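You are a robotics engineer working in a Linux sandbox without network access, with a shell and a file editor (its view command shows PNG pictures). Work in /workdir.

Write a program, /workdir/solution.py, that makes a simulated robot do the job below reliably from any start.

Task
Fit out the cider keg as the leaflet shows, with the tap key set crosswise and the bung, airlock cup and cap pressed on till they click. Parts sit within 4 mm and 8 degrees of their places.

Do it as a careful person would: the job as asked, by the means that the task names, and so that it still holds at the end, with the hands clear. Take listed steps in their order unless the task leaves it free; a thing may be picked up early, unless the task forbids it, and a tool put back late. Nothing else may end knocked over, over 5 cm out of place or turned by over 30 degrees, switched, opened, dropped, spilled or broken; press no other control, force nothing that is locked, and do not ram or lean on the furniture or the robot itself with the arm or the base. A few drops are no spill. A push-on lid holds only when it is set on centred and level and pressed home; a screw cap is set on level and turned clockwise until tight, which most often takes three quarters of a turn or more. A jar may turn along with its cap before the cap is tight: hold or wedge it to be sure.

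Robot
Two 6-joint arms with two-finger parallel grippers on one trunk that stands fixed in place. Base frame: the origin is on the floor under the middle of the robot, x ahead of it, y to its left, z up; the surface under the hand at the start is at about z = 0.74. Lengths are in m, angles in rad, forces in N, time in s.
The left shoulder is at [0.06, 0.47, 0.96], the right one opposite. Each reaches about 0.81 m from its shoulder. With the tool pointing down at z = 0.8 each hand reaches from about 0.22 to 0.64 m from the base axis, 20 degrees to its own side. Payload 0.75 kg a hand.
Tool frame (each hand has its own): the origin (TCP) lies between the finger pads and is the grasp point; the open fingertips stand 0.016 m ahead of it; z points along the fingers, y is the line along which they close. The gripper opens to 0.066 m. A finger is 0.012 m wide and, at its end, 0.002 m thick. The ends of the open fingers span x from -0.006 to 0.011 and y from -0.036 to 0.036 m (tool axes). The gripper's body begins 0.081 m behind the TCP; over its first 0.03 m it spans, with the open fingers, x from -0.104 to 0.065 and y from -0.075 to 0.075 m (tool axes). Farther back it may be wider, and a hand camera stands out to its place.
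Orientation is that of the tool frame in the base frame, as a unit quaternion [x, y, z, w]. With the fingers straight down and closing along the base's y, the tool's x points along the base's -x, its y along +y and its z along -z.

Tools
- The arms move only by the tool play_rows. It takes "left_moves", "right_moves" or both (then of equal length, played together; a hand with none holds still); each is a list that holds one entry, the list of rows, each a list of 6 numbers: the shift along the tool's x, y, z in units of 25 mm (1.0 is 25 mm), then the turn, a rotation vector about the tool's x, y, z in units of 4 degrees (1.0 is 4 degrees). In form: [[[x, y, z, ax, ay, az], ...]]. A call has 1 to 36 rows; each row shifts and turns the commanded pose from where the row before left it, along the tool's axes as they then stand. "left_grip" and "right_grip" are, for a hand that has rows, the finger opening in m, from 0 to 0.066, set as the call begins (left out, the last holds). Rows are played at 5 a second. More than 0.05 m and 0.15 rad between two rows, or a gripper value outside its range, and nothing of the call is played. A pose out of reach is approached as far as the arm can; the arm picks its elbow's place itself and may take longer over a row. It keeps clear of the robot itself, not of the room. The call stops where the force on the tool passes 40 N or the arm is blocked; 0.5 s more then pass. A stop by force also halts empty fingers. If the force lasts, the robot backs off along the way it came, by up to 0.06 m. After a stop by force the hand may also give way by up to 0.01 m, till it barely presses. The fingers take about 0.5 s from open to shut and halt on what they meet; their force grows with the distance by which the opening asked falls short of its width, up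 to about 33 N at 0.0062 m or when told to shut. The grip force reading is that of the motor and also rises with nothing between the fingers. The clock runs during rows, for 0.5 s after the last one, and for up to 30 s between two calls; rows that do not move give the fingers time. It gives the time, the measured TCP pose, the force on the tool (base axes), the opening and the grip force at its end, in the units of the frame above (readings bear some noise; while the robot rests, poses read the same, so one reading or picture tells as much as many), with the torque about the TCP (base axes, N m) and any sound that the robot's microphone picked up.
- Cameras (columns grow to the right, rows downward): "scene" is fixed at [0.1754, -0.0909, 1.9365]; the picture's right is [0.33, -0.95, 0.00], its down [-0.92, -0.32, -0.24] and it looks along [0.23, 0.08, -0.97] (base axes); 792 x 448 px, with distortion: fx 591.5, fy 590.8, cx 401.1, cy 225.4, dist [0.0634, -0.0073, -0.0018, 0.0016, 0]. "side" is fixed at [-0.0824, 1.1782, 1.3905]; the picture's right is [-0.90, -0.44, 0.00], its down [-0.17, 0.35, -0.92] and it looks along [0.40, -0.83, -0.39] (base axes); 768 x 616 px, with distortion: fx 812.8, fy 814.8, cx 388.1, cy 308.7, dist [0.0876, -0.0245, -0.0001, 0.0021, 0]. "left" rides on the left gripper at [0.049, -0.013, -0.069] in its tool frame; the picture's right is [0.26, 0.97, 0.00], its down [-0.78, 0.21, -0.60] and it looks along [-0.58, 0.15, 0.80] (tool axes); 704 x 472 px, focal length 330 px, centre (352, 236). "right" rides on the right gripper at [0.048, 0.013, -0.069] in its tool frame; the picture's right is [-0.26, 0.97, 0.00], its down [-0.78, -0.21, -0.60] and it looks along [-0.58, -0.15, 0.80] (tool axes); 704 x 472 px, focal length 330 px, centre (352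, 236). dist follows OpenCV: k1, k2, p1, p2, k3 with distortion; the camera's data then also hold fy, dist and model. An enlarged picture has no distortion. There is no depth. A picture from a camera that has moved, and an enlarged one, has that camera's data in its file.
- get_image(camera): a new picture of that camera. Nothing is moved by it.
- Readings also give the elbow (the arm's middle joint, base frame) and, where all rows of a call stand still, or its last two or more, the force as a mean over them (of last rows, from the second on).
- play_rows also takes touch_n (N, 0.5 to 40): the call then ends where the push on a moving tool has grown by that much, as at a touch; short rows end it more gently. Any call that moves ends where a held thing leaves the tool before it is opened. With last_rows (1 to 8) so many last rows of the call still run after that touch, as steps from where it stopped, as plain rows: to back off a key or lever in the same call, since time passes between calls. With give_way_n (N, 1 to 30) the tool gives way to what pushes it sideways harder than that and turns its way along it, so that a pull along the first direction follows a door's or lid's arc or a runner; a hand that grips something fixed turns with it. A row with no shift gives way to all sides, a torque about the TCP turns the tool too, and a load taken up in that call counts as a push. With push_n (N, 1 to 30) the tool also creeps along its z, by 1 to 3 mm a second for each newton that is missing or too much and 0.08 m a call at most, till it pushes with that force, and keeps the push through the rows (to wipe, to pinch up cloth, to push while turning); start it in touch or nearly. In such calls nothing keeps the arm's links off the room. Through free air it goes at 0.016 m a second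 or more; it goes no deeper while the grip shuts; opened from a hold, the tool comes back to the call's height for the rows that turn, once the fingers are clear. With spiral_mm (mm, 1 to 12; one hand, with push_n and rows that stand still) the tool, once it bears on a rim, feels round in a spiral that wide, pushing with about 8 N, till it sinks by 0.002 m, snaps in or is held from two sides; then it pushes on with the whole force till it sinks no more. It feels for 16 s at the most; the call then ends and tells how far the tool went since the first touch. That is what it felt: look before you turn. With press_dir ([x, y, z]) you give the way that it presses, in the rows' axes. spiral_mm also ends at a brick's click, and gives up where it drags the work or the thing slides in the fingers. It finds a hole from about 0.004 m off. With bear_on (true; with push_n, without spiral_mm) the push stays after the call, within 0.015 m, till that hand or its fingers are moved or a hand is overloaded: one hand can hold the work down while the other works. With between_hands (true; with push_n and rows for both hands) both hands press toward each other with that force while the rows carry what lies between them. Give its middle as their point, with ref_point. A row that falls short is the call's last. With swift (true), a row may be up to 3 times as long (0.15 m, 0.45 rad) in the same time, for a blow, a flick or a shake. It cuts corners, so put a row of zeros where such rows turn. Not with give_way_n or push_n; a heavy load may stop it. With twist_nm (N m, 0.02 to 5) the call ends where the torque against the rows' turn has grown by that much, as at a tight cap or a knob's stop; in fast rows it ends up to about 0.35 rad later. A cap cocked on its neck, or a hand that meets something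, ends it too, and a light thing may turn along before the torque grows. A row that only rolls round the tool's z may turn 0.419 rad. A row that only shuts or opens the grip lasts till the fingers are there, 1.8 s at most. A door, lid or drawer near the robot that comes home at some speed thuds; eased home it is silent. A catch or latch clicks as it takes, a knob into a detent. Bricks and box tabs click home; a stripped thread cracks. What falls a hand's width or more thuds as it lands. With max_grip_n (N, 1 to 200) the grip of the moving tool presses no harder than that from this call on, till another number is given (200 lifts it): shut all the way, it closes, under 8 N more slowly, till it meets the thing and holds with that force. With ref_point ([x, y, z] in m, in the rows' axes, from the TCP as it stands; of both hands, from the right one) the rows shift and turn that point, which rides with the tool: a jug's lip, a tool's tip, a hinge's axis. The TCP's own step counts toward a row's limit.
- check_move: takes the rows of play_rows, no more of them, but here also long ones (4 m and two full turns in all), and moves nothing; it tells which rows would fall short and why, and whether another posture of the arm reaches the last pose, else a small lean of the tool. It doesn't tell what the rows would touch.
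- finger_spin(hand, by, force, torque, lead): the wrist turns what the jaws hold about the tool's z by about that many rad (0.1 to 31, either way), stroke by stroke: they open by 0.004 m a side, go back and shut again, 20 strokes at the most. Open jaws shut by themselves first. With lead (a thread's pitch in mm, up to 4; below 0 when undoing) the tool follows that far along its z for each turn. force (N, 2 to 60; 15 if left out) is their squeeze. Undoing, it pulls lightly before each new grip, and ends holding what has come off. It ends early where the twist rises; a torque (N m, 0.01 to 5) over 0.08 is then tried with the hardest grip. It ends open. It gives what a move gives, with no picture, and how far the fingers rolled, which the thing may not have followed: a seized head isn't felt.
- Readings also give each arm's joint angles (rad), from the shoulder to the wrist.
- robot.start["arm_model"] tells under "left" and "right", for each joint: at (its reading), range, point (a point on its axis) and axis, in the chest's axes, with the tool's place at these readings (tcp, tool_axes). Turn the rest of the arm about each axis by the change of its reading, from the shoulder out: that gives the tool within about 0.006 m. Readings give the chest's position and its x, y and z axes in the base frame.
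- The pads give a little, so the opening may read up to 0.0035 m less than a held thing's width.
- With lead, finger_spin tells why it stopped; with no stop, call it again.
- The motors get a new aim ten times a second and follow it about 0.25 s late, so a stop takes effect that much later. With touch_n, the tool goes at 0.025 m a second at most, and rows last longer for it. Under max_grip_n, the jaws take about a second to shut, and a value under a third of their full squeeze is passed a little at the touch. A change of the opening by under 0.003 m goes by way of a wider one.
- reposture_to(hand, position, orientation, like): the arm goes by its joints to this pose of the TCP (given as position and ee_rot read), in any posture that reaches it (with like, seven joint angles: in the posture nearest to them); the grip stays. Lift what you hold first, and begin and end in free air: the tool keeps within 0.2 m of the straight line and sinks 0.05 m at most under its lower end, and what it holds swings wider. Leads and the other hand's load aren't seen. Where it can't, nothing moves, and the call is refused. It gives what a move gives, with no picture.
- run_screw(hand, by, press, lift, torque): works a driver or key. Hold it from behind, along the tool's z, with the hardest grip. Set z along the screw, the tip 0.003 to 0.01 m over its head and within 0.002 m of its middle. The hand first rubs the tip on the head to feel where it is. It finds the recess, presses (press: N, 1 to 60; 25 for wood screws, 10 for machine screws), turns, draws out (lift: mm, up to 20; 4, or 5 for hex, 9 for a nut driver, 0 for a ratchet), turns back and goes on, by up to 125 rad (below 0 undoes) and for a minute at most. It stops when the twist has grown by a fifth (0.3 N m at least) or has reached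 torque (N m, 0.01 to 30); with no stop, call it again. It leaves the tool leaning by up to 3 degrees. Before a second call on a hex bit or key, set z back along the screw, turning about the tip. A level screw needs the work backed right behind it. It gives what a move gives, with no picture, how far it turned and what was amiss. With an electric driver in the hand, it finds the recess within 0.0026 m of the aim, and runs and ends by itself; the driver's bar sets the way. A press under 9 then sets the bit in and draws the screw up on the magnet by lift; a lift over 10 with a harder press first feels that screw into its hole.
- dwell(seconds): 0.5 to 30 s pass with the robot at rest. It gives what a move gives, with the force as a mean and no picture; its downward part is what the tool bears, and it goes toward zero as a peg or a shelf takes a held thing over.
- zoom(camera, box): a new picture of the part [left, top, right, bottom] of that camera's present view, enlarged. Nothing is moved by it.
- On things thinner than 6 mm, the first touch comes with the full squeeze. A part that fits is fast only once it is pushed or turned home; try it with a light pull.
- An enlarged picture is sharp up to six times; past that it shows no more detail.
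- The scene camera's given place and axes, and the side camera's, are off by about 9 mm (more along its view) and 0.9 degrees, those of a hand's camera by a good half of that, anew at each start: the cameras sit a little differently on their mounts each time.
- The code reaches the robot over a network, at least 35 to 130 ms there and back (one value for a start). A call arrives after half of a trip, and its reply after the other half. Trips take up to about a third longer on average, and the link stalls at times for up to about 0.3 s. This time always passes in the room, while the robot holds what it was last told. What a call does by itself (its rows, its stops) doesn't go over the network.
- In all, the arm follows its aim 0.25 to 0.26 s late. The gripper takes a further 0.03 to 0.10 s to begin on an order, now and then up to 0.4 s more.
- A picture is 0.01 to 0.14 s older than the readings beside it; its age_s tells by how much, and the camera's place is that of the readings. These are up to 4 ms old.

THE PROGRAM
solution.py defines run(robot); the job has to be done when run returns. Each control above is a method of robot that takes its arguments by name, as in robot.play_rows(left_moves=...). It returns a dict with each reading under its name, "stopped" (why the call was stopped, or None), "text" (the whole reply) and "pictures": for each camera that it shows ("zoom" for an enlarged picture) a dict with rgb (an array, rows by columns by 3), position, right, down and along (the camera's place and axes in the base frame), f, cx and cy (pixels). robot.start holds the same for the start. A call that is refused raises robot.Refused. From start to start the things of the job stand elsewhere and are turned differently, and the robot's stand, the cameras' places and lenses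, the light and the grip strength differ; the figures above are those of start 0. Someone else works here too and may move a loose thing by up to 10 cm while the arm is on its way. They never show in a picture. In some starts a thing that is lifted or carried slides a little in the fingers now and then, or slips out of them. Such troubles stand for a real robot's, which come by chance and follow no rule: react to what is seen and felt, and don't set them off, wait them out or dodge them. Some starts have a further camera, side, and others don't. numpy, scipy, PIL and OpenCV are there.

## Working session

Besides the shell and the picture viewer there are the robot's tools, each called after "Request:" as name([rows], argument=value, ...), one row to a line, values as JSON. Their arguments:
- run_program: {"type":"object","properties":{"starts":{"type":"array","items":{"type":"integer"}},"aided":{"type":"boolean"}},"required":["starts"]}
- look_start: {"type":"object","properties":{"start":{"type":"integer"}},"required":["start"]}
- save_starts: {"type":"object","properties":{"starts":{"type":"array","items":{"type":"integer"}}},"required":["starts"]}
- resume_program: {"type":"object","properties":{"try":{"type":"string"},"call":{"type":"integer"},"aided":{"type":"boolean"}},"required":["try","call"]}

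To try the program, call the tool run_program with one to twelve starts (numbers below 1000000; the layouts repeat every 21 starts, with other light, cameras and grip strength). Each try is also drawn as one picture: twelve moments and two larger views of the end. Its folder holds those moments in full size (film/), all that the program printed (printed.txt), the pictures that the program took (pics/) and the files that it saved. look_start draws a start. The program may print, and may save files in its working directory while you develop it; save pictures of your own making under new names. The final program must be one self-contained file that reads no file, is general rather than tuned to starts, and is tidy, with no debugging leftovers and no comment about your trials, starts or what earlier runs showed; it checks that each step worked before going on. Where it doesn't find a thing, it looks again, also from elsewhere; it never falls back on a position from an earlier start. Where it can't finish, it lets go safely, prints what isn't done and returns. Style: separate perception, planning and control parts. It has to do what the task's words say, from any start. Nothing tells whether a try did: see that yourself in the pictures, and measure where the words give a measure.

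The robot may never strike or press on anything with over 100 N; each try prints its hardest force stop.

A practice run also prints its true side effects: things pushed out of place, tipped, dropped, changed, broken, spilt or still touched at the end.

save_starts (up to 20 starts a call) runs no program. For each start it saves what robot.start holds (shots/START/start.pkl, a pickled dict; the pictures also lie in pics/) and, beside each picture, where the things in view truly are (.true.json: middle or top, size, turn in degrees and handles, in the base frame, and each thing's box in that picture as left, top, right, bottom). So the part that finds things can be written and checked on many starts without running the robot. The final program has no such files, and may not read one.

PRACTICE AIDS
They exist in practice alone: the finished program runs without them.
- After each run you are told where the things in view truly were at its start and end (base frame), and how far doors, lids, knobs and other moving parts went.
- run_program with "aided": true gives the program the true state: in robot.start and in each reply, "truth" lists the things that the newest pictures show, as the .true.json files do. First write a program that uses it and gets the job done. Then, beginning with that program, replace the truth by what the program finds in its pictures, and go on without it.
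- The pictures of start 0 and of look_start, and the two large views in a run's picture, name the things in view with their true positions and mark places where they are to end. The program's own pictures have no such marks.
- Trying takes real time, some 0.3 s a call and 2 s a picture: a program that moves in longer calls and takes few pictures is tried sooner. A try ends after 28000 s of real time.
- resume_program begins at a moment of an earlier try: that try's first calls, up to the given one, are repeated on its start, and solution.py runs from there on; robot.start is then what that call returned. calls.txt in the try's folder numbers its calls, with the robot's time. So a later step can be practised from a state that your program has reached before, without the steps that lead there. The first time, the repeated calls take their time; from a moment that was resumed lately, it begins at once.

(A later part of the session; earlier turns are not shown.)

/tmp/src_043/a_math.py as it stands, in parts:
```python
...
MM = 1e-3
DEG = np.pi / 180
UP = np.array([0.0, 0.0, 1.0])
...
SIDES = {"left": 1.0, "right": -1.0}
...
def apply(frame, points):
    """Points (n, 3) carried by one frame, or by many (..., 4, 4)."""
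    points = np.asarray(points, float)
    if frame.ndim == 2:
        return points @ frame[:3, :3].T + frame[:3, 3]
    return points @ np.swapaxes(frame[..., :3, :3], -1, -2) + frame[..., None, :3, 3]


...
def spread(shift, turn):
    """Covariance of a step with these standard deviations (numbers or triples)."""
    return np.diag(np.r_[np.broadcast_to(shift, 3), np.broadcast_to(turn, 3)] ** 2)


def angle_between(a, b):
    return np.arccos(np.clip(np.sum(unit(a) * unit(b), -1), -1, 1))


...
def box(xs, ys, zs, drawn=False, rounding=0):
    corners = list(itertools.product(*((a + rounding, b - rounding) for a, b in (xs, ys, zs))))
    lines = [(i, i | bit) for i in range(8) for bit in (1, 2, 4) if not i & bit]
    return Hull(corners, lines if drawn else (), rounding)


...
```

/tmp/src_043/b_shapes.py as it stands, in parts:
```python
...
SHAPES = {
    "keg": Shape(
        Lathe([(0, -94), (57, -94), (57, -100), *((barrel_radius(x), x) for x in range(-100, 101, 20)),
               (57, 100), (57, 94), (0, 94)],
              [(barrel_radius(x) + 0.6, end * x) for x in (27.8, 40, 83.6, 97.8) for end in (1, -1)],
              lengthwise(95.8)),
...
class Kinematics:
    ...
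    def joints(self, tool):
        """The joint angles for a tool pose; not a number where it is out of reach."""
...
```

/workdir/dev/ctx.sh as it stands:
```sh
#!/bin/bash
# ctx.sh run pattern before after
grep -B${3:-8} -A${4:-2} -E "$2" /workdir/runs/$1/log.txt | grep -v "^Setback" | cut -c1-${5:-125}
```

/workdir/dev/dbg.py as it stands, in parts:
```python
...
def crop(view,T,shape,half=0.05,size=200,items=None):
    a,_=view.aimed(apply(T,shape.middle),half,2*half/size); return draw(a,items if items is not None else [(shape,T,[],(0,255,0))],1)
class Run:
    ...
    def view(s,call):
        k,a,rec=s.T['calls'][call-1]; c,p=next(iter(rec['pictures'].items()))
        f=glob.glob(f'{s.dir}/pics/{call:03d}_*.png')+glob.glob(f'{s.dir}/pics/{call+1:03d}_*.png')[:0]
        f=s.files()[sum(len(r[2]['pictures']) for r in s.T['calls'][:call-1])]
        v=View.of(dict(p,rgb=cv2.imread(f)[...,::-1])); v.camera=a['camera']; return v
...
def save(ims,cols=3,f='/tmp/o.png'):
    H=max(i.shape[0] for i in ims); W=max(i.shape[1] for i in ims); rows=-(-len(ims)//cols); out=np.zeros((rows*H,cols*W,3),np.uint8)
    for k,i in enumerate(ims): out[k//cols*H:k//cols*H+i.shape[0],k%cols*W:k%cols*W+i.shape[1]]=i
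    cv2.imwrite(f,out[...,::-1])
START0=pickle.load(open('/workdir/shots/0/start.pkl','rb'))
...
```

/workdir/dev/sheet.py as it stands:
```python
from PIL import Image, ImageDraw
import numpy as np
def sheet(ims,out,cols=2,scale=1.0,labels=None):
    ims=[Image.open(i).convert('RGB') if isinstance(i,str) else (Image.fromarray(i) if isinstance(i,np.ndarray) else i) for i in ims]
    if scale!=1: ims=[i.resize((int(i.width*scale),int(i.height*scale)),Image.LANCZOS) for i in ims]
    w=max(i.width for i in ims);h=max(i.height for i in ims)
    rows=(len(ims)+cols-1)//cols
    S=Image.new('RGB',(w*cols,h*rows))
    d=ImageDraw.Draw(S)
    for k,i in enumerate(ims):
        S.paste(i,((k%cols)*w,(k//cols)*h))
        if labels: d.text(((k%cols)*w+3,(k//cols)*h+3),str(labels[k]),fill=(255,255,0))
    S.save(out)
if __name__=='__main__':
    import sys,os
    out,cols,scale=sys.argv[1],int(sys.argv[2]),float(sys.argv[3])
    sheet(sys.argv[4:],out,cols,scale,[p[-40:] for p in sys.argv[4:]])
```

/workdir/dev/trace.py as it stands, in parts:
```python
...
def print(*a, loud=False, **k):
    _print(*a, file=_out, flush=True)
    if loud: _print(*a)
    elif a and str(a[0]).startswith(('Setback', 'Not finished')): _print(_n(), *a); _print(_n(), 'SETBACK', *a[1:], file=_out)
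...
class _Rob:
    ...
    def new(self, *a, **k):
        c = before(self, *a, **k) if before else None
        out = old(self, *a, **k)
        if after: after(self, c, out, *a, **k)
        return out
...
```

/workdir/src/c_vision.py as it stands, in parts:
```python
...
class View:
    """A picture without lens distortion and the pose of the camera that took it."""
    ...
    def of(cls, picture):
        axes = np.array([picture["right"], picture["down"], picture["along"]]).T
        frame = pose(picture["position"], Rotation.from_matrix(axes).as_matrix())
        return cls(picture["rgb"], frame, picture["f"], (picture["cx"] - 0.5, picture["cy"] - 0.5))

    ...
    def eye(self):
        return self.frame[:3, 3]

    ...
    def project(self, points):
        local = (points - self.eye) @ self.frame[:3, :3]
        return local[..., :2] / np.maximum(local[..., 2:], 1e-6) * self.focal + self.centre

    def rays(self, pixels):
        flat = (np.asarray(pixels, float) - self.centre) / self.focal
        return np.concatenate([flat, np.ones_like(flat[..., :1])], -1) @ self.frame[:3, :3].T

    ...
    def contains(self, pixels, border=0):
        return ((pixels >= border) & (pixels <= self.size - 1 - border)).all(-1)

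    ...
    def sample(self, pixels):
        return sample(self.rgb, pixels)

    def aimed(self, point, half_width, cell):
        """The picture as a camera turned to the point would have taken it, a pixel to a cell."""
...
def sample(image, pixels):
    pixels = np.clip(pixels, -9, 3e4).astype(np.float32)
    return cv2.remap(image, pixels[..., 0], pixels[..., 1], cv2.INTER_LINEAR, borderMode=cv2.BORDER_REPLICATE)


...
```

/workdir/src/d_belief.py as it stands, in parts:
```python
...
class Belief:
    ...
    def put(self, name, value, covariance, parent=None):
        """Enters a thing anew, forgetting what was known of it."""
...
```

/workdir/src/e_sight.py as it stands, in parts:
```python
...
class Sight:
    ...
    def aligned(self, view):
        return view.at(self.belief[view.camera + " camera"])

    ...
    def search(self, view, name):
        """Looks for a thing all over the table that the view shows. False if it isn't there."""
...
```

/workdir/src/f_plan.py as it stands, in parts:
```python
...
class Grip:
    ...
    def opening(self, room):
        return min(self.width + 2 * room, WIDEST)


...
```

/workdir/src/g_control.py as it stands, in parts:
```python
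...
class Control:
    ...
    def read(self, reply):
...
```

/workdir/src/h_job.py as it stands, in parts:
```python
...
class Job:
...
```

```bash
cd /workdir; cat dev/bench.py | head -60; cat dev/fake.py; cat src/d_belief.py; cat dev/cover.py dev/cover_sum.py
```

```text
exec(open('/workdir/dev/dbg.py').read())
LAY=pickle.load(open('/workdir/dev/layouts.pkl','rb'))
class Rec:
    def __init__(s,n):
        s.D=pickle.load(open(sorted(glob.glob(f'/workdir/runs/*_start{n}/data.pkl'))[-1 if n>20 else 0],'rb')) if n>20 else scene_data(n)
        s.start=s.D.get('start') or pickle.load(open(f'/workdir/shots/{n}/start.pkl','rb')); o=s.D['out']; s.Refused=KeyError
        s.own=[v for k,v in o.items() if k not in('one','tiles','full')]
        s.src=sorted([o['one'],*o['tiles'],*s.own],key=lambda p:p['f']); s.one=o['one']; s.n=0
    def zoom(s,camera,box):
        s.n+=1; one=s.one; H,W=one['rgb'].shape[:2]; m=W/(box[2]-box[0])
        if m<1.05: return dict(pictures=dict(zoom=one))
        p=dict(one,f=one['f']*m,cx=(one['cx']-box[0])*m,cy=(one['cy']-box[1])*m); v=View.of(p); c=v.eye+v.rays(v.size/2)
        best=None
        for q in s.own+s.D['out']['tiles']:
            w=View.of(q); off=np.abs((w.project(c)-w.size/2)/w.size).max()
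            if 0.6<q['f']/p['f']<1.3 and off<0.3:
                k=off+abs(np.log(q['f']/p['f']))
                if best is None or k<best[0]: best=k,q
        if best: return dict(pictures=dict(zoom=best[1]))
        out=np.zeros((H,W,3),np.float32); pts=v.eye+v.rays(np.indices((W,H)).T)
        for q in s.src:
            w=View.of(q); u=w.project(pts); ok=w.contains(u,-1); new=w.sample(u)
            if q is not one and ok.sum()>50: new=new*np.median(out[ok]+1,0)/np.median(new[ok]+1,0)
            out[ok]=new[ok]
        p['rgb']=np.clip(out,0,255).astype(np.uint8); return dict(pictures=dict(zoom=p))
def job(n):
    R=Rec(n); J=Job(R)
    for h in SIDES: J.belief.joints[h]=np.array(R.D['r'][h+'_joint angles'])[MOVING_JOINTS]
    return R,J
def bench(n,quiet=False):
    R,J=job(n); S,B=J.sight,J.belief; view=S.view('scene'); row=[]; L=LAY[n%21]
    for name in SURVEY:
        t=L.get(NAMES[name]); got=[]; old=S.recognise
        def rec(*a):
            out=old(*a); f=out[0]
            got.append((f.score,t and f.frame is not None and np.linalg.norm((apply(f.frame,SHAPES[name].middle)-t['centre'])[:2])<0.055)); return out
        S.recognise=rec; J.search(view,name); S.recognise=old
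        if name in PARTS and name!='key' and not quiet:
            keep=dict(B.value); cov=B.covariance.copy(); B.drop(name); table=S.table_map(view,name); false=0
            for spot in table.spots(name,5):
                if np.linalg.norm((spot-t['centre'])[:2])>0.07 and not any(np.linalg.norm(apply(f,sh.middle)-spot)<25*MM for sh,f in B.things()):
                    f=S.recognise(S.aligned(S.view('scene',spot,1.5*SHAPES[name].radius+20*MM)),'scene',name,spot,table)[0]; false=max(false,f.score)
            B.value=keep; B.covariance=cov
        else: false=None
        s=name[:3]
        if name not in B: s+=' MISSING'
        elif t:
            d=np.linalg.norm((apply(B[name],SHAPES[name].middle)-t['centre'])[:2]); tilt=angle_between(B[name][:3,2],UP)/DEG
            if d>0.055: s+=' WRONG'
            elif abs(tilt-t.get('tilt',0))>15: s+=' TILT%.0f'%tilt
        if got: s+=' %.2f'%max([g[0] for g in got if g[1] or not t] or [0])+('' if len(got)==1 else '#%d'%len(got))
        if false: s+='/%.2f'%false
        row.append(s)
    print(n,' '.join(row),flush=True); return J
if __name__=='__main__':
    for n in eval(sys.argv[1]): bench(n,len(sys.argv)>2)
class FakeScene:
    def __init__(s,n):
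        s.D=scene_data(n); s.start=pickle.load(open(f'/workdir/shots/{n}/start.pkl','rb')); o=s.D['out']
        s.src=sorted([o['one'],*o['tiles'],*[v for k,v in o.items() if k not in('one','tiles','full')]],key=lambda p:p['f']); s.n=0
    def zoom(s,camera,box):
        s.n+=1; one=s.src[0]; H,W=one['rgb'].shape[:2]; m=W/(box[2]-box[0])
        p=dict(one,f=one['f']*m,cx=(one['cx']-box[0])*m,cy=(one['cy']-box[1])*m); out=np.zeros((H,W,3),np.float32); v=View.of(p)
        pts=v.eye+v.rays(np.indices((W,H)).T)
        for q in s.src:
            w=View.of(q); u=w.project(pts); ok=w.contains(u,-1); out[ok]=w.sample(u)[ok]
        p['rgb']=out.astype(np.uint8); return dict(pictures=dict(zoom=p))
def fake_world(n):
    R=FakeScene(n); arms={h:Kinematics(h,R.start) for h in SIDES}; B=Belief(arms)
    for h in SIDES: B.joints[h]=np.array(R.start[h+'_joint angles'])[MOVING_JOINTS]; B.opening[h]=0.066
    S=Sight(R,B)
    for h in SIDES: B.joints[h]=np.array(R.D['r'][h+'_joint angles'])[MOVING_JOINTS]
    return R,B,S
def solved_world(n):
    import os
    R,B,S=fake_world(n); f=f'/tmp/world{n}.pkl'
    if not os.path.exists(f):
        v=S.view('scene')
        for k in ('keg','leaflet','tall block','low block','bung','cap','bell','thermometer','cup'): S.search(v,k)
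        T=true_pose('keg',R.D['truth']['oak keg']); off=np.r_[(T[:3,3]-B['keg'][:3,3])[:2],0]
        pickle.dump({k:shifted(B[k],off) for k in SHAPES if k in B},open(f,'wb'))
    for k,T in pickle.load(open(f,'rb')).items():
        t=R.D['truth'].get(NAMES[k])
        if t and k!='leaflet' and t['tilt'] in (0,180): T=true_pose(k,t)
        B.put(k,T,spread(MM,DEG))
    B.put('key',inverse(B['tall block'])@true_pose('key',R.D['truth']['tap key']),spread(MM,DEG),'tall block')
    return R,B,S
def gdesc(c):
    if c.grip is None: return 'NONE'
    G=c.grip.frame; p=G[:3,3]+G[:3,:3]@PAD; pitch=np.arctan2(-G[2,0],-G[2,2])/DEG
    return '%s x%.0f z%.0f w%.0f p%.0f o%.0f c%.1f'%(c.side[0].upper(),p[0]*1e3,p[2]*1e3,c.grip.width*1e3,pitch,c.opening*1e3,c.cost)


# ======================================================================================
# Perception: what is known of the arms, the cameras and the things
# ======================================================================================

JOINT_ERRORS = np.diag((np.array([1.5, 0.5, 0.6, 3.0, 2.0, 3.0]) * DEG) ** 2)
SHOULDER_ERROR = spread((9 * MM, 3 * MM, 1.5 * MM), 0)
HAND_CAMERA_ERROR = spread(7 * MM, 0.55 * DEG)
SCENE_CAMERA_ERROR = spread(12 * MM, 0.8 * DEG)


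class Belief:
    """A Kalman filter over the arms' errors, the camera mounts and the poses of things.

    Each pose is kept in the frame of its parent: the room (None), a hand or another thing.
    A hand's entry is its arm's six joint offsets.
    """

    def __init__(self, arms):
        self.arms, self.joints, self.opening = arms, {}, {}
        self.value, self.parent, self.slot, self.covariance = {}, {}, {}, np.zeros((0, 0))
        for side, arm in arms.items():
            self.put(side, np.zeros(6), JOINT_ERRORS)
            self.put(side + " shoulder", pose(arm.shoulder), SHOULDER_ERROR)

    def put(self, name, value, covariance, parent=None):
        """Enters a thing anew, forgetting what was known of it."""
        if name not in self.slot:
            self.slot[name] = slice(len(self.covariance), len(self.covariance) + 6)
            self.covariance = np.pad(self.covariance, (0, 6))
        slot = self.slot[name]
        self.covariance[slot], self.covariance[:, slot] = 0, 0
        self.covariance[slot, slot] = covariance
        self.value[name], self.parent[name] = value, parent

    def drop(self, name):
        self.value.pop(name, None)

    def __contains__(self, name):
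        return name in self.value and (self.parent[name] is None or self.parent[name] in self)

    def __getitem__(self, name):
        return self.locate(name)[0]

    def locate(self, name):
        """The pose in the room, and how it moves with the filter's state."""
        slope = np.zeros((6, len(self.covariance)))
        if name is None:
            return np.eye(4), slope
        if name in self.arms:
            joints = self.joints[name] + self.value[name]
            slope[:, self.slot[name]] = self.arms[name].jacobian(joints)
            slope[:, self.slot[name + " shoulder"]] = np.eye(6)
            return self.arms[name].tool(joints), slope
        base, slope = self.locate(self.parent[name])
        frame = base @ self.value[name]
        slope = lever(frame[:3, 3] - base[:3, 3]) @ slope
        slope[:, self.slot[name]] = np.kron(np.eye(2), base[:3, :3])
        return frame, slope

    def rides_on(self, name, base):
        return name is not None and (name == base or self.rides_on(self.parent[name], base))

    def things(self, *but):
        """Every known thing as (shape, pose)."""
        return [(shape, self[name]) for name, shape in SHAPES.items() if name in self and name not in but]

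    def body(self, side):
        return self.arms[side].body(self.joints[side] + self.value[side], self.opening[side])

    def posed(self, side, joints):
        """The belief as it would be with an arm at other true joint angles."""
        belief = copy.copy(self)
        belief.joints = {**self.joints, side: joints - self.value[side]}
        return belief

    def relative(self, name, other):
        """The thing's pose in the room, and how it moves with the state as seen from the other."""
        (frame, slope), (base, base_slope) = self.locate(name), self.locate(other)
        return frame, slope - lever(frame[:3, 3] - base[:3, 3]) @ base_slope

    def doubt(self, name, other):
        slope = self.relative(name, other)[1]
        return slope @ self.covariance @ slope.T

    def loosen(self, name, covariance, pivot=None):
        """Allows for the thing having moved, round a pivot; both are given in its parent's frame."""
        if pivot is not None:
            shift = lever(self.value[name][:3, 3] - pivot)
            covariance = shift @ covariance @ shift.T
        self.covariance[self.slot[name], self.slot[name]] += covariance

    def learn(self, name, other, fit, prior):
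        """Takes in a fit of the thing as seen from the other, made under that prior covariance."""
        frame, slope = self.relative(name, other)
        gain = self.covariance @ slope.T @ np.linalg.inv(prior)
        step = step_between(frame, fit.frame)
        change = gain @ step
        curvature = spread(0.03 * np.linalg.norm(step[:3]), 0.03 * np.linalg.norm(step[3:]))
        self.covariance = self.covariance - gain @ (prior - fit.covariance - curvature) @ gain.T
        for key, value in self.value.items():
            part = change[self.slot[key]]
            self.value[key] = value + part if key in self.arms else nudged(value, part)
        for side, arm in self.arms.items():
            arm.shoulder = self.value[side + " shoulder"][:3, 3]
# coverage of Planner.picking for displaced / fallen parts
exec(open('/workdir/dev/dbg.py').read()); exec(open('/workdir/dev/fake.py').read())
import os
def world(n):
    B=solved_world(n)[1]
    for h in SIDES: B.joints[h]=B.arms[h].joints(pose((0.25,0.62*SIDES[h],1.08),leaning(0.6*SIDES[h],0))); B.opening[h]=0.066
    return B
def cases(n,per):
    B=world(n); rng=np.random.default_rng(n)
    for name in PARTS:
        home=B[name]; spot=apply(home,SHAPES[name].middle); keep=(B.value[name],B.parent[name])
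        for kind in ('moved','fell','keg')*per:
            if kind=='moved' and name=='key': continue
            for _ in range(100):
                a=rng.uniform(0,7); r=rng.uniform(0.04,0.1) if kind!='keg' else rng.uniform(0.08,0.2)
                c=(spot if kind!='keg' else B['keg'][:3,3])+r*np.array([np.cos(a),np.sin(a),0])
                tilts=[t for t,_ in RESTS[name] if not (t==0 and name in('key','thermometer','cup')) and not (t==180 and name=='key')]
                tilt=int(round(angle_between(home[:3,2],UP)/DEG)) if kind=='moved' else rng.choice(tilts)
                T=resting(name,rot_about(2,rng.uniform(0,7))@rot_about(0,tilt*DEG),c)
                pts=apply(T,outline(name)[:,:3])
                if gap(pts,0,B.things(name)+[(STAND,np.eye(4))])>(15 if kind=='moved' else 2)*MM and c[0]<0.75: break
            B.put(name,T,spread(MM,DEG)); yield B,name,kind,tilt,c
        B.put(name,SEATS[name].frame,spread(MM,DEG),SEATS[name].base)
def judge(B,name):
    P=Planner(B)
    if min(map(min, P.prospects(name, 0).values())) > HAND_OVER_COST: return None
    return P.picking(name).cost
if __name__=='__main__':
    out=[]
    for n in eval(sys.argv[1]):
        for B,name,kind,tilt,c in cases(n,1):
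            t=time.time(); cost=judge(B,name); out.append((n,name,kind,tilt,c,cost,time.time()-t,dict(B.value),dict(B.parent)))
    pickle.dump(out,open(sys.argv[2],'wb'))
import pickle,numpy as np,collections
out=pickle.load(open('/tmp/ca.pkl','rb'))+pickle.load(open('/tmp/cb.pkl','rb'))
t=collections.defaultdict(lambda:[0,0])
for n,name,kind,tilt,c,cost,dt,*_ in out:
    if cost is None: continue
    k=(name,'moved' if kind=='moved' else int(tilt)); t[k][1]+=1; t[k][0]+=np.isfinite(cost)
print(' | '.join('%s %s %d/%d'%(*k,*v) for k,v in sorted(t.items(),key=str)),'time',np.mean([o[6] for o in out]).round(1),np.max([o[6] for o in out]).round(1))
```

```bash
cd /workdir; dev/ctx.sh 048_start85 "can't be taken" 12 3 170 | head -50; grep -n "held up\|stuck" runs/048_start85/log.txt
```

```text
   #30 see r/keg 0.83 n170 d[-1.7 -1.4 -3.3][-0.3 0.2 0.1] sd[3.1 4.6 4.6]
   #31 move r 261mm short[1.1 0.7 0.1][0.2 0.1 -0.0] F[-9.6 -9.7 -6.7]
   #32 see r/keg 0.88 n210 d[-0.4 -1.2 -0.5][-0.1 -0.0 -0.0] sd[2.6 2.7 1.3]
   #33 move r 104mm short[-1.2 -1.0 -0.8][0.1 0.0 -0.4] F[8.1 7.5 0.1]
   #34 see r/keg 0.83 n170 d[1.0 0.9 1.5][0.1 -0.1 0.0] sd[1.9 1.8 1.6]
   #35 move r 180mm short[-0.1 0.3 -0.8][-0.5 -0.3 0.3] F[-1.9 -13.5 -6.3]
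   #36 see r/keg 0.87 n207 d[0.4 -0.0 0.2][-0.0 -0.1 -0.0] sd[1.3 1.3 1.0]
   #37 move r 651mm short[-0.6 -1.9 -2.1][-0.1 0.2 0.0] F[6.8 -4.7 3.7]
   cal right shoulder [6.0 -0.6 0.3] joints [-0.6 -0.3 0.0 1.6 1.7 0.3]
#37 t=73 SEARCH_BY_HAND
#37 t=73 FIT key
#37 t=73 PICK thermometer
#37 SETBACK the thermometer can't be taken
#37 t=73 GET_CLEAR
   #38 grip l 66 -> 66.0 F0
   #39 grip r 66 -> 66.0 F0
--
   #42 see s/leaflet 0.91 n71 d[0.1 -0.0 0.7][-0.2 -0.1 -0.0] sd[0.8 0.9 1.3]
   #43 see s/tall block 0.90 n110 d[0.1 -0.0 -0.7][0.0 -0.0 0.0] sd[0.5 0.5 1.4]
   #44 see s/low block 0.85 n132 d[0.1 -0.1 -0.7][0.0 -0.0 0.0] sd[0.5 0.5 1.0]
   #45 see s/key 0.75 n69 d[0.0 0.0 -0.1][0.1 -0.1 0.2] sd[0.6 0.6 1.3]
   #46 see s/bung 0.97 n92 d[0.0 -0.2 0.6][0.0 0.0 0.0] sd[0.6 0.8 2.4]
   #47 see s/cap 0.92 n150 d[0.0 -0.1 -0.3][0.0 -0.0 -0.0] sd[0.5 1.0 2.2]
   #48 see s/bell 0.84 n123 d[-0.1 0.4 0.7][0.0 -0.1 -0.1] sd[0.6 1.1 2.5]
   #49 search scene thermometer [660.1 155.5 764.4] tilt 2
   #50 see s/cup 0.65 n104 d[-0.0 0.0 0.2][0.0 0.0 0.0] sd[0.7 0.6 2.3]
#50 t=79 SEARCH_BY_HAND
#50 t=79 FIT key
#50 t=79 PICK thermometer
#50 SETBACK the thermometer can't be taken
#50 t=79 GET_CLEAR
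   #51 grip l 66 -> 66.0 F0
   #52 grip r 66 -> 66.0 F0
386:Setback: the right hand is held up
387:#276 SETBACK the right hand is held up
478:Setback: the cup is stuck
479:#325 SETBACK the cup is stuck
```

```bash
cd /workdir; L=runs/048_start85/log.txt; grep -n "GRASP\|search scene thermo\|SET_DOWN\|INSERT\|PASS" $L | cut -c1-120; sed -n 370,386p $L | cut -c1-170; echo ...; sed -n 440,478p $L | cut -c1-170
```

```text
13:   #12 search scene thermometer [656.2 150.4 765.0] tilt 2
60:   #49 search scene thermometer [660.1 155.5 764.4] tilt 2
79:   #62 search scene thermometer [659.4 155.3 766.1] tilt 2
84:#63 t=84 GRASP thermometer L x0 z70 w40 p30 o62 c4.7
96:#74 t=103 SET_DOWN
116:   #94 search scene thermometer [298.9 289.2 753.1] tilt 76
135:#111 t=169 GRASP key L x-15 z40 w12 p40 o34 c4.4
149:#124 t=188 INSERT key o21 c2.4
215:#164 t=233 GRASP thermometer L x0 z70 w40 p40 o62 c0.4
227:#175 t=251 INSERT thermometer o62 c0.2
305:#219 t=306 GRASP bung L x0 z30 w36 p30 o58 c0.6
318:#231 t=326 INSERT bung o58 c0.4
376:#267 t=371 GRASP cup R x0 z58 w36 p55 o58 c7.2
408:#292 t=406 GRASP cup R x0 z58 w36 p55 o58 c7.6
420:#301 t=426 INSERT cup o58 c0.2
497:#339 t=469 INSERT cup o58 c0.2
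608:#392 t=533 GRASP bell R x0 z41 w22 p40 o44 c0.7
620:#403 t=550 INSERT bell o44 c0.4
669:#429 t=579 GRASP cap R x0 z17 w42 p40 o64 c0.9
682:#441 t=598 INSERT cap o64 c0.1
   #264 see s/cap 0.92 n151 d[0.0 -0.0 -0.1][-0.0 -0.0 0.0] sd[0.4 0.7 1.4]
   #265 see s/bell 0.85 n123 d[-0.0 0.1 0.2][-0.0 -0.0 0.1] sd[0.5 0.9 2.0]
   #266 see s/thermometer 0.97 n52 d[0.2 -0.4 0.1][0.1 0.1 -0.0] sd[0.6 0.6 0.7]
   #267 see s/cup 0.64 n104 d[-0.0 -0.0 0.0][-0.0 0.0 -0.0] sd[0.5 0.5 1.6]
#267 t=371 FIT cup
#267 t=371 PICK cup
#267 t=371 GRASP cup R x0 z58 w36 p55 o58 c7.2
   #268 grip r 58 -> 58.0 F0
   #269 move r 779mm short[-1.5 -0.6 0.1][-0.1 0.0 0.1] F[-8.0 -12.1 6.0]
   #270 see r/cup 0.52 n160 d[1.8 0.6 1.8][0.1 -0.0 -0.1] sd[0.9 1.2 1.8]
   #271 move r 14mm short[-1.1 1.5 -1.6][0.2 -0.3 -0.0] F[-10.6 -13.0 5.4]
   #272 move r 2mm short[-0.6 1.1 1.0][0.1 0.2 0.4] F[3.5 3.9 1.6]
   #273 move r 2mm short[1.1 0.1 2.6][0.1 -0.3 -0.1] F[-2.3 -2.1 0.3]
   #274 move r 3mm short[-0.7 1.0 1.5][0.3 0.3 -0.2] F[2.0 2.1 -3.5]
   #275 move r 2mm short[1.3 -0.8 1.3][-0.1 -0.1 0.3] F[6.7 7.5 -6.8]
   #276 move r 2mm short[-0.7 -1.2 -5.1][-0.4 0.2 -0.4] F[6.3 10.9 -7.7]
Setback: the right hand is held up
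...
   #309 see r/cup 0.48 n149 d[0.1 -0.1 0.1][0.1 -0.1 0.0] sd[0.8 3.5 2.0]
   #310 see s/keg 0.92 n114 d[-0.0 0.2 0.2][-0.0 0.0 0.1] sd[0.5 0.5 0.5]
   #310 see s/bung 0.70 n35 d[-1.0 -0.7 0.1][0.1 -0.1 0.0] sd[0.5 0.5 0.6]
   #310 see s/cup 0.63 n41 d[0.2 -0.3 0.1][-0.3 -0.0 -0.0] sd[0.5 0.6 0.7]
      cup in seat: [0.3 0.1 42.7] tilt [0.1 -0.0] sd [0.4 0.4 0.5]
   #311 move r 6mm short[-1.1 0.5 2.2][-0.0 -0.1 0.3] F[2.8 3.0 3.7]
   #312 move r 3mm short[0.5 0.5 3.3][0.3 -0.2 0.0] F[-5.7 -5.2 -4.0]
   #313 move r 3mm short[0.8 -0.4 -0.1][0.1 -0.1 -0.3] F[-3.8 -2.5 -4.3]
#313 t=440 WATCH left cup
   #314 move l 477mm short[-0.4 -2.3 2.9][-0.5 -0.0 -0.2] F[-10.5 7.6 -8.8]
      watch True dist 271 el 56 az 115
   #315 see r/keg 0.76 n22 d[0.2 -0.1 -0.1][0.1 0.1 -0.0] sd[0.6 0.6 0.6]
   #315 see r/bung 0.26 n8 d[0.3 0.1 0.3][0.0 -0.0 -0.0] sd[0.5 0.5 0.6]
   #315 see r/cup 0.47 n150 d[-0.1 0.3 -0.0][0.3 0.0 0.0] sd[0.8 3.5 2.0]
   #316 see l/keg 0.88 n138 d[0.6 0.4 0.3][-0.1 0.1 0.1] sd[1.1 1.1 0.8]
   #316 see l/bung 0.79 n105 d[0.7 0.3 -0.2][0.0 0.1 0.0] sd[0.6 0.6 0.7]
   #316 see l/cup 0.69 n109 d[-0.1 -0.2 0.3][0.0 0.1 -0.0] sd[0.6 0.7 0.7]
      cup in seat: [1.0 0.3 41.0] tilt [-0.4 0.3] sd [0.3 0.4 0.4]
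#316 t=445 ENTER right cup
   #317 move r 15mm short[-0.6 1.4 -0.8][-0.3 0.2 0.3] F[2.4 3.0 4.0]
   #318 move r 2mm short[1.1 -1.0 -1.2][-0.2 -0.2 0.0] F[-9.7 -10.2 -2.4]
   #319 move r 2mm short[0.3 0.0 0.7][0.4 0.3 -0.1] F[-5.0 -5.2 -0.3]
   #320 move r 11mm short[-1.3 -1.2 -3.4][-0.3 -0.0 0.3] F[2.1 2.2 5.1]
   #321 see r/keg 0.87 n48 d[0.4 -0.2 0.2][0.0 0.0 -0.0] sd[0.6 0.6 0.5]
   #321 see r/bung 0.72 n53 d[0.8 0.3 -0.1][-0.0 0.0 -0.0] sd[0.5 0.5 0.6]
   #321 see r/cup 0.45 n143 d[-0.1 0.1 -0.0][0.0 0.1 0.0] sd[0.8 3.5 2.0]
   #322 see l/keg 0.92 n130 d[-0.1 0.1 0.1][-0.1 0.0 0.0] sd[0.6 0.6 0.5]
   #322 see l/bung 0.66 n93 d[0.3 0.2 -0.1][-0.0 0.0 0.0] sd[0.5 0.5 0.5]
   #322 see l/cup 0.74 n103 d[-0.2 -0.3 0.0][-0.1 -0.0 0.0] sd[0.5 0.7 0.6]
      cup in seat: [1.5 -0.6 18.1] tilt [-0.3 -0.0] sd [0.3 0.4 0.3]
   #323 move r 10mm short[-2.0 -0.4 -8.9][-1.0 -0.6 0.4] F[0.0 -1.7 7.9]
   #324 see r/keg 0.86 n51 d[0.2 -0.2 -0.1][-0.0 0.0 0.0] sd[0.5 0.5 0.5]
   #324 see r/bung 0.73 n57 d[0.4 0.3 -0.1][0.0 0.1 0.0] sd[0.5 0.5 0.5]
   #324 see r/cup 0.47 n142 d[-0.0 0.1 -0.1][-0.1 0.0 0.0] sd[0.8 3.5 2.0]
   #325 see l/keg 0.91 n127 d[-0.1 0.1 0.0][-0.1 0.0 0.0] sd[0.5 0.5 0.5]
   #325 see l/bung 0.63 n93 d[0.2 0.2 -0.1][-0.0 0.0 0.0] sd[0.5 0.5 0.5]
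   #325 see l/cup 0.74 n107 d[-0.1 -0.4 0.1][-0.3 0.1 -0.0] sd[0.5 0.7 0.6]
      cup in seat: [1.3 -0.6 17.0] tilt [-0.7 -0.4] sd [0.3 0.4 0.3]
Setback: the cup is stuck
```

```bash
cd /workdir; cat > dev/replay.py <<'E'
# replays Sight on the pictures of a run
exec(open('/workdir/dev/dbg.py').read()); import re
class Pics:
    """a robot that answers zoom from the recorded scene pictures of calls a..b"""
    def __init__(s,R,a,b):
        s.start=START0; s.Refused=KeyError; s.P=[]
        for c in range(a,b+1):
            k,arg,rec=R.T['calls'][c-1]
            if k=='zoom' and arg['camera']=='scene': s.P.append(dict(rec['pictures']['zoom'],rgb=R.view(c).rgb.astype(np.uint8)))
        s.P.sort(key=lambda p:p['f']); s.one=s.P[0]
    def zoom(s,camera,box):
        one=s.one; H,W=one['rgb'].shape[:2]; m=W/(box[2]-box[0])
        if m<1.05: return dict(pictures=dict(zoom=one))
        p=dict(one,f=one['f']*m,cx=(one['cx']-box[0])*m,cy=(one['cy']-box[1])*m); v=View.of(p)
        out=np.zeros((H,W,3),np.float32); pts=v.eye+v.rays(np.indices((W,H)).T)
        for q in s.P:
            w=View.of(q); u=w.project(pts); ok=w.contains(u,-1); new=w.sample(u)
            if q is not one and ok.sum()>50: new=new*np.median(out[ok]+1,0)/np.median(new[ok]+1,0)
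            out[ok]=new[ok]
        p['rgb']=np.clip(out,0,255).astype(np.uint8); return dict(pictures=dict(zoom=p))
def replay(R,a,b):
    """a Job whose belief is that of the last measurement up to call b"""
    P=Pics(R,a,b); J=Job(P); m=[m for m in R.T['meas'] if a<=m['call']<=b and m['camera']=='scene'][0]; B=J.belief
    for k,v in m['value'].items(): B.put(k,v,np.eye(6)*1e-6 if k in SIDES else spread(0.3*MM,0.02*DEG),m['parent'][k])
    for h in SIDES: B.arms[h].shoulder=B.value[h+' shoulder'][:3,3]
    B.joints.update(m['joints']); B.opening.update(m['opening']); J.sight.lenses['scene']=View.of(P.one); return J
def after_drop(R,name):
    txt=open(R.dir+'/log.txt').read(); d=int(re.search(r'#(\d+) SETBACK DROPPED '+name,txt).group(1))
    e=min(int(x) for x in re.findall(r'#(\d+) t=\d+ SEARCH_BY_HAND',txt) if int(x)>d); return d,e
E
cat > /tmp/a.py <<'E'
exec(open('/workdir/dev/replay.py').read())
ims=[]
for s in (2,3,4,6,7,10,12):
    R=Run('047_start%d'%s); J=replay(R,*after_drop(R,'key')); B,S=J.belief,J.sight
    old=fit_pose; log=[]
    def fit_pose(views,shape,*a,**k):
        f=old(views,shape,*a,**k); log.append((f,f.score,views[0])); return f
    t=time.time(); ok=J.search(S.view('scene'),'key'); fit_pose=old
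    top=sorted(log,key=lambda x:-x[1])[:4]
    print(s,ok,ok and (B.parent['key'],apply(B['key'],SHAPES['key'].middle)*1e3,round(angle_between(B['key'][:3,2],UP)/DEG)),'%.0fs'%(time.time()-t),[('%.2f/%.2f'%(sc,f.score),round(angle_between(f.frame[:3,2],UP)/DEG)) for f,sc,v in top])
    for f,sc,v in top: ims.append(crop(v,f.frame,SHAPES['key'],0.045,200))
save(ims,8)
E
python /tmp/a.py
```

```text
2 False False 5s [('0.32/0.32', 78), ('0.32/0.32', 78), ('0.31/0.31', 81), ('0.31/0.31', 82)]
3 True (None, array([634.24, 251.8 , 763.91]), 6) 3s [('0.69/0.62', 80), ('0.64/0.64', 6), ('0.63/0.57', 83), ('0.63/0.63', 5)]
4 False False 5s [('0.46/0.37', 80), ('0.46/0.37', 80), ('0.46/0.39', 80), ('0.46/0.39', 80)]
6 True (None, array([648.36, 343.13, 750.29]), 85) 3s [('0.60/0.54', 86), ('0.60/0.60', 85), ('0.47/0.26', 178), ('0.45/0.45', 2)]
7 False False 5s [('0.40/0.40', 1), ('0.40/0.40', 1), ('0.38/0.30', 78), ('0.36/0.30', 80)]
10 True ('tall block', array([618.34, 100.88, 821.35]), 83) 7s [('0.56/0.56', 83), ('0.55/0.55', 83), ('0.54/0.54', 83), ('0.43/0.41', 80)]
12 False False 6s [('0.39/0.35', 77), ('0.39/0.35', 77), ('0.36/0.33', 78), ('0.36/0.33', 78)]
```

View /tmp/o.png

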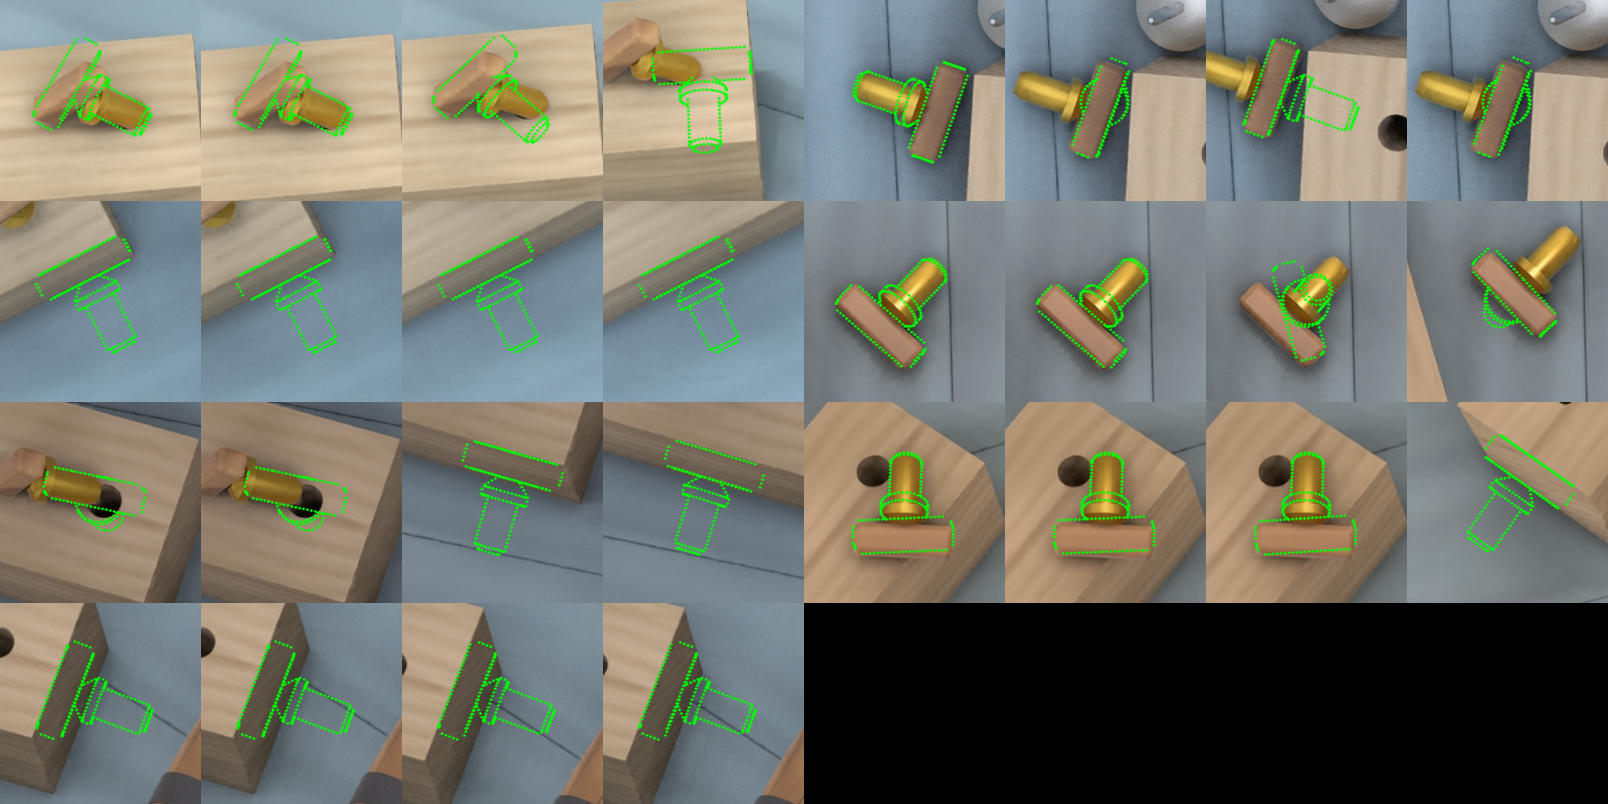

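```bash
cd /workdir; cat > /tmp/a.py <<'E'
exec(open('/workdir/dev/replay.py').read())
ims=[]
P={2:(0.628,0.165,0.825),3:(0.645,0.262,0.75),4:(0.536,0.133,0.835),6:(0.648,0.343,0.75),7:(0.604,0.28,0.825),10:(0.618,0.1,0.821),12:(0.619,0.198,0.755)}
for s in (2,3,4,6,7,10,12):
    R=Run('047_start%d'%s); J=replay(R,*after_drop(R,'key')); B,S=J.belief,J.sight
    p=np.array(P[s]); v=S.aligned(S.view('scene',p,0.05))
    ims.append(v.aimed(p,0.045,0.09/380)[0].rgb.astype(np.uint8))
save(ims,4)
E
python /tmp/a.py
```

```text
(no output)
```

View /tmp/o.png

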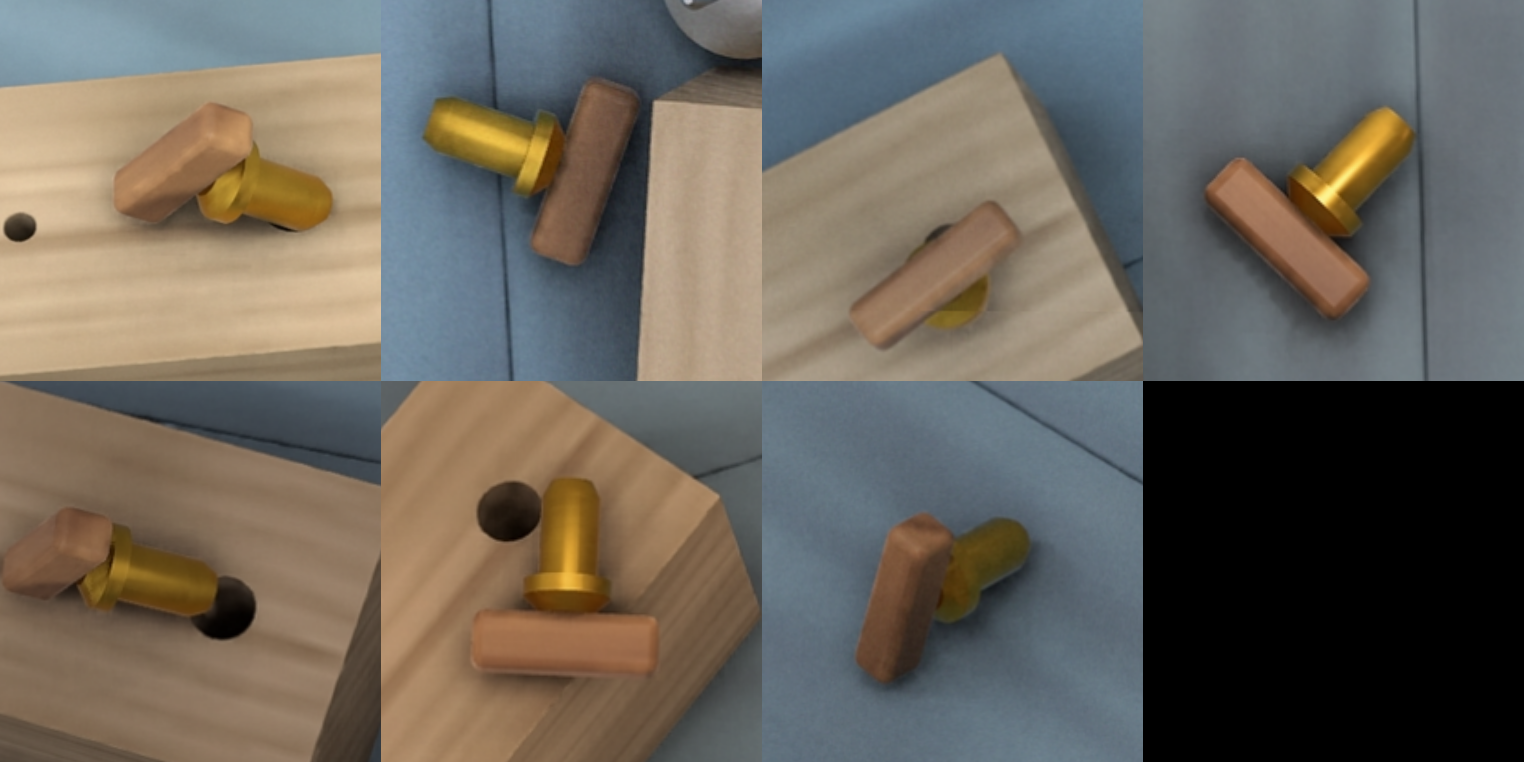

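```bash
cd /workdir; sed -n 1,234p src/a_math.py
```

```text
"""Fits out a cider keg with two arms: tap key, thermometer, bung, airlock cup, bell and cap.

The file has five parts: geometry, perception, planning, control and the job itself.
Lengths are in metres, except in the shape tables, which are in millimetres.
"""
import contextlib
import copy
import functools
import itertools

import cv2
import numpy as np
from scipy.spatial import ConvexHull
from scipy.spatial.transform import Rotation

MM = 1e-3
DEG = np.pi / 180
UP = np.array([0.0, 0.0, 1.0])
TABLE_Z = 0.74
SIDES = {"left": 1.0, "right": -1.0}


# ======================================================================================
# Geometry: poses, solids and the shapes of the things
# ======================================================================================

def other(side):
    return "right" if side == "left" else "left"


def unit(v):
    return v / np.maximum(np.linalg.norm(v, axis=-1, keepdims=True), 1e-12)


def rot(vector):
    return cv2.Rodrigues(np.array(vector, float))[0]


def rotvec(matrix):
    return Rotation.from_matrix(matrix).as_rotvec()


def rot_about(axis, angle):
    """Rotation matrices about the x (0), y (1) or z (2) axis, for one angle or many."""
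    angle = np.asarray(angle, float)
    i, j = (axis + 1) % 3, (axis + 2) % 3
    out = np.zeros(angle.shape + (3, 3))
    out[..., axis, axis] = 1
    out[..., i, i] = out[..., j, j] = np.cos(angle)
    out[..., j, i], out[..., i, j] = np.sin(angle), -np.sin(angle)
    return out


def rot_between(a, b):
    """The shortest rotation that takes direction a to direction b."""
    axis = np.cross(unit(a), unit(b))
    return rot(unit(axis) * np.arctan2(np.linalg.norm(axis), unit(a) @ unit(b)))


def pose(position=(0, 0, 0), rotation=np.eye(3)):
    position, rotation = np.asarray(position, float), np.asarray(rotation, float)
    out = np.zeros(np.broadcast_shapes(position.shape[:-1], rotation.shape[:-2]) + (4, 4))
    out[..., :3, :3], out[..., :3, 3], out[..., 3, 3] = rotation, position, 1
    return out


def inverse(frame):
    back = np.swapaxes(frame[..., :3, :3], -1, -2)
    return pose(-(back @ frame[..., :3, 3:])[..., 0], back)


def apply(frame, points):
    """Points (n, 3) carried by one frame, or by many (..., 4, 4)."""
    points = np.asarray(points, float)
    if frame.ndim == 2:
        return points @ frame[:3, :3].T + frame[:3, 3]
    return points @ np.swapaxes(frame[..., :3, :3], -1, -2) + frame[..., None, :3, 3]


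def shifted(frame, by):
    return pose(frame[..., :3, 3] + by, frame[..., :3, :3])


def nudged(frame, step):
    """The frame shifted by step[:3] and turned about its own origin by step[3:]."""
    return pose(frame[:3, 3] + step[:3], rot(step[3:]) @ frame[:3, :3])


def step_between(start, end):
    return np.r_[end[:3, 3] - start[:3, 3], rotvec(end[:3, :3] @ start[:3, :3].T)]


def lever(arm):
    """Turns a step taken at one point into the same rigid step at that point + arm."""
    out = np.eye(6)
    out[:3, 3:] = np.cross(np.eye(3), arm).T
    return out


def spread(shift, turn):
    """Covariance of a step with these standard deviations (numbers or triples)."""
    return np.diag(np.r_[np.broadcast_to(shift, 3), np.broadcast_to(turn, 3)] ** 2)


def angle_between(a, b):
    return np.arccos(np.clip(np.sum(unit(a) * unit(b), -1), -1, 1))


def along_line(a, b, step):
    """Points between a and b, about step apart, and the line's direction at each."""
    count = max(1, int(np.linalg.norm(b - a) / step))
    share = (np.arange(count)[:, None] + 0.5) / count
    return a + share * (b - a), np.tile(unit(b - a), (count, 1))


class Lathe:
    """A solid of revolution about the z axis of its frame.

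    profile: its section as (radius, height) corners, from the bottom round the outside.
    rims: the circles that show as edges in a picture.
    """
    CELL, PAD = 0.25 * MM, 24 * MM

    def __init__(self, profile, rims=(), frame=np.eye(4)):
        self.profile = np.array(profile, float) * MM
        self.rims = np.array(rims, float).reshape(-1, 2) * MM
        self.frame, self.into = frame, inverse(frame)
        self.low = np.array([0, self.profile[:, 1].min() - self.PAD])
        self.high = self.profile.max(0) + self.PAD
        radius, height = self.profile[:, 0].max(), self.profile[:, 1]
        self.corners = apply(frame, list(itertools.product(
            (-radius, radius), (-radius, radius), (height.min(), height.max()))))

    def table(self):
        """The signed distance from the profile on a grid of radii and heights."""
        grid = np.stack(np.meshgrid(*(np.arange(a, b + 2 * self.CELL, self.CELL)
                                      for a, b in zip(self.low, self.high)), indexing="ij"), -1)
        nearest, inside = np.full(grid.shape[:2], np.inf), np.zeros(grid.shape[:2], bool)
        for a, b in zip(self.profile, np.roll(self.profile, -1, 0)):
            if a[0] == b[0] == 0:
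                continue
            share = np.clip((grid - a) @ (b - a) / ((b - a) @ (b - a)), 0, 1)
            nearest = np.minimum(nearest, np.linalg.norm(grid - a - share[..., None] * (b - a), axis=-1))
            if a[1] != b[1]:
                crossing = a[0] + (grid[..., 1] - a[1]) * (b[0] - a[0]) / (b[1] - a[1])
                inside ^= ((a[1] > grid[..., 1]) != (b[1] > grid[..., 1])) & (grid[..., 0] < crossing)
        return np.where(inside, -nearest, nearest)

    def distance(self, points):
        local = apply(self.into, points)
        radius, height = np.hypot(local[..., 0], local[..., 1]), local[..., 2]
        r, z = np.minimum(radius, self.high[0]), np.clip(height, self.low[1], self.high[1])
        i, j = (r / self.CELL + 0.5).astype(int), ((z - self.low[1]) / self.CELL + 0.5).astype(int)
        return self.table[i, j] + 0.8 * np.hypot(radius - r, height - z)

    def edges(self, eye, step):
        """Points and tangents of the rims and of the outline as seen from the eye."""
        eye = apply(self.into, eye)
        found = []
        for radius, height in self.rims:
            turn = np.linspace(0, 2 * np.pi, max(8, int(2 * np.pi * radius / step)), endpoint=False)
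            cos, sin = np.cos(turn), np.sin(turn)
            found.append((np.c_[radius * cos, radius * sin, height + 0 * cos], np.c_[-sin, cos, 0 * cos]))
        for (r0, z0), (r1, z1) in zip(self.profile, self.profile[1:]):
            if z1 - z0 < 2.5 * MM:
                continue
            cos = (r0 + (r1 - r0) * (eye[2] - z0) / (z1 - z0)) / max(np.hypot(*eye[:2]), 1e-9)
            for sign in (1, -1) if abs(cos) < 0.95 else ():
                turn = np.arctan2(eye[1], eye[0]) + sign * np.arccos(cos)
                out = np.array([np.cos(turn), np.sin(turn), 0])
                found.append(along_line(r0 * out + z0 * UP, r1 * out + z1 * UP, step))
        return [(apply(self.frame, p), t @ self.frame[:3, :3].T) for p, t in found]


class Hull:
    """A convex solid round its corners, with its edges rounded off if rounding is given.

    lines: the pairs of corners that show as edges in a picture.
    """

    def __init__(self, corners, lines=(), rounding=0):
        self.points, self.lines, self.rounding = np.array(corners, float) * MM, lines, rounding * MM
        self.planes = np.unique(ConvexHull(self.points).equations.round(7), axis=0)
        self.corners = self.points + self.rounding * np.sign(self.points - self.points.mean(0))

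    def distance(self, points):
        heights = points @ self.planes[:, :3].T + self.planes[:, 3]
        if not self.rounding:
            return heights.max(-1)
        return np.linalg.norm(np.maximum(heights, 0), axis=-1) + np.minimum(heights.max(-1), 0) - self.rounding

    def edges(self, eye, step):
        found = []
        for a, b in (self.points[list(line)] for line in self.lines):
            points, tangents = along_line(a, b, step)
            if not self.rounding:
                found.append((points, tangents))
                continue
            for side in unit(np.cross(b - a, eye - a)) * [[self.rounding], [-self.rounding]]:
                shown = self.distance(points + side) > -0.02 * MM
                found.append((points[shown] + side, tangents[shown]))
        return found


def box(xs, ys, zs, drawn=False, rounding=0):
    corners = list(itertools.product(*((a + rounding, b - rounding) for a, b in (xs, ys, zs))))
    lines = [(i, i | bit) for i in range(8) for bit in (1, 2, 4) if not i & bit]
    return Hull(corners, lines if drawn else (), rounding)


class Shape:
    """A rigid thing made of solids. A clear one hides nothing."""

    def __init__(self, *solids, clear=False):
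        self.solids, self.clear = solids, clear
        self.round = len(solids) == 1 and isinstance(solids[0], Lathe)
        corners = np.vstack([solid.corners for solid in solids])
        self.low, self.high = corners.min(0), corners.max(0)
        self.middle, self.radius = (self.low + self.high) / 2, np.linalg.norm(self.high - self.low) / 2

    def distance(self, points, within=np.inf):
        """Signed distance of the points from the surface, cut off at within."""
        out = np.full(points.shape[:-1], float(within))
        for solid in self.solids:
            low, high = solid.corners.min(0) - within, solid.corners.max(0) + within
            near = ((points > low) & (points < high)).all(-1)
            if near.any():
                out[near] = np.minimum(out[near], solid.distance(points[near]))
        return out

    def edges(self, eye, step):
        found = [pair for solid in self.solids for pair in solid.edges(eye, step)]
        return np.vstack([p for p, _ in found]), np.vstack([t for _, t in found])
```

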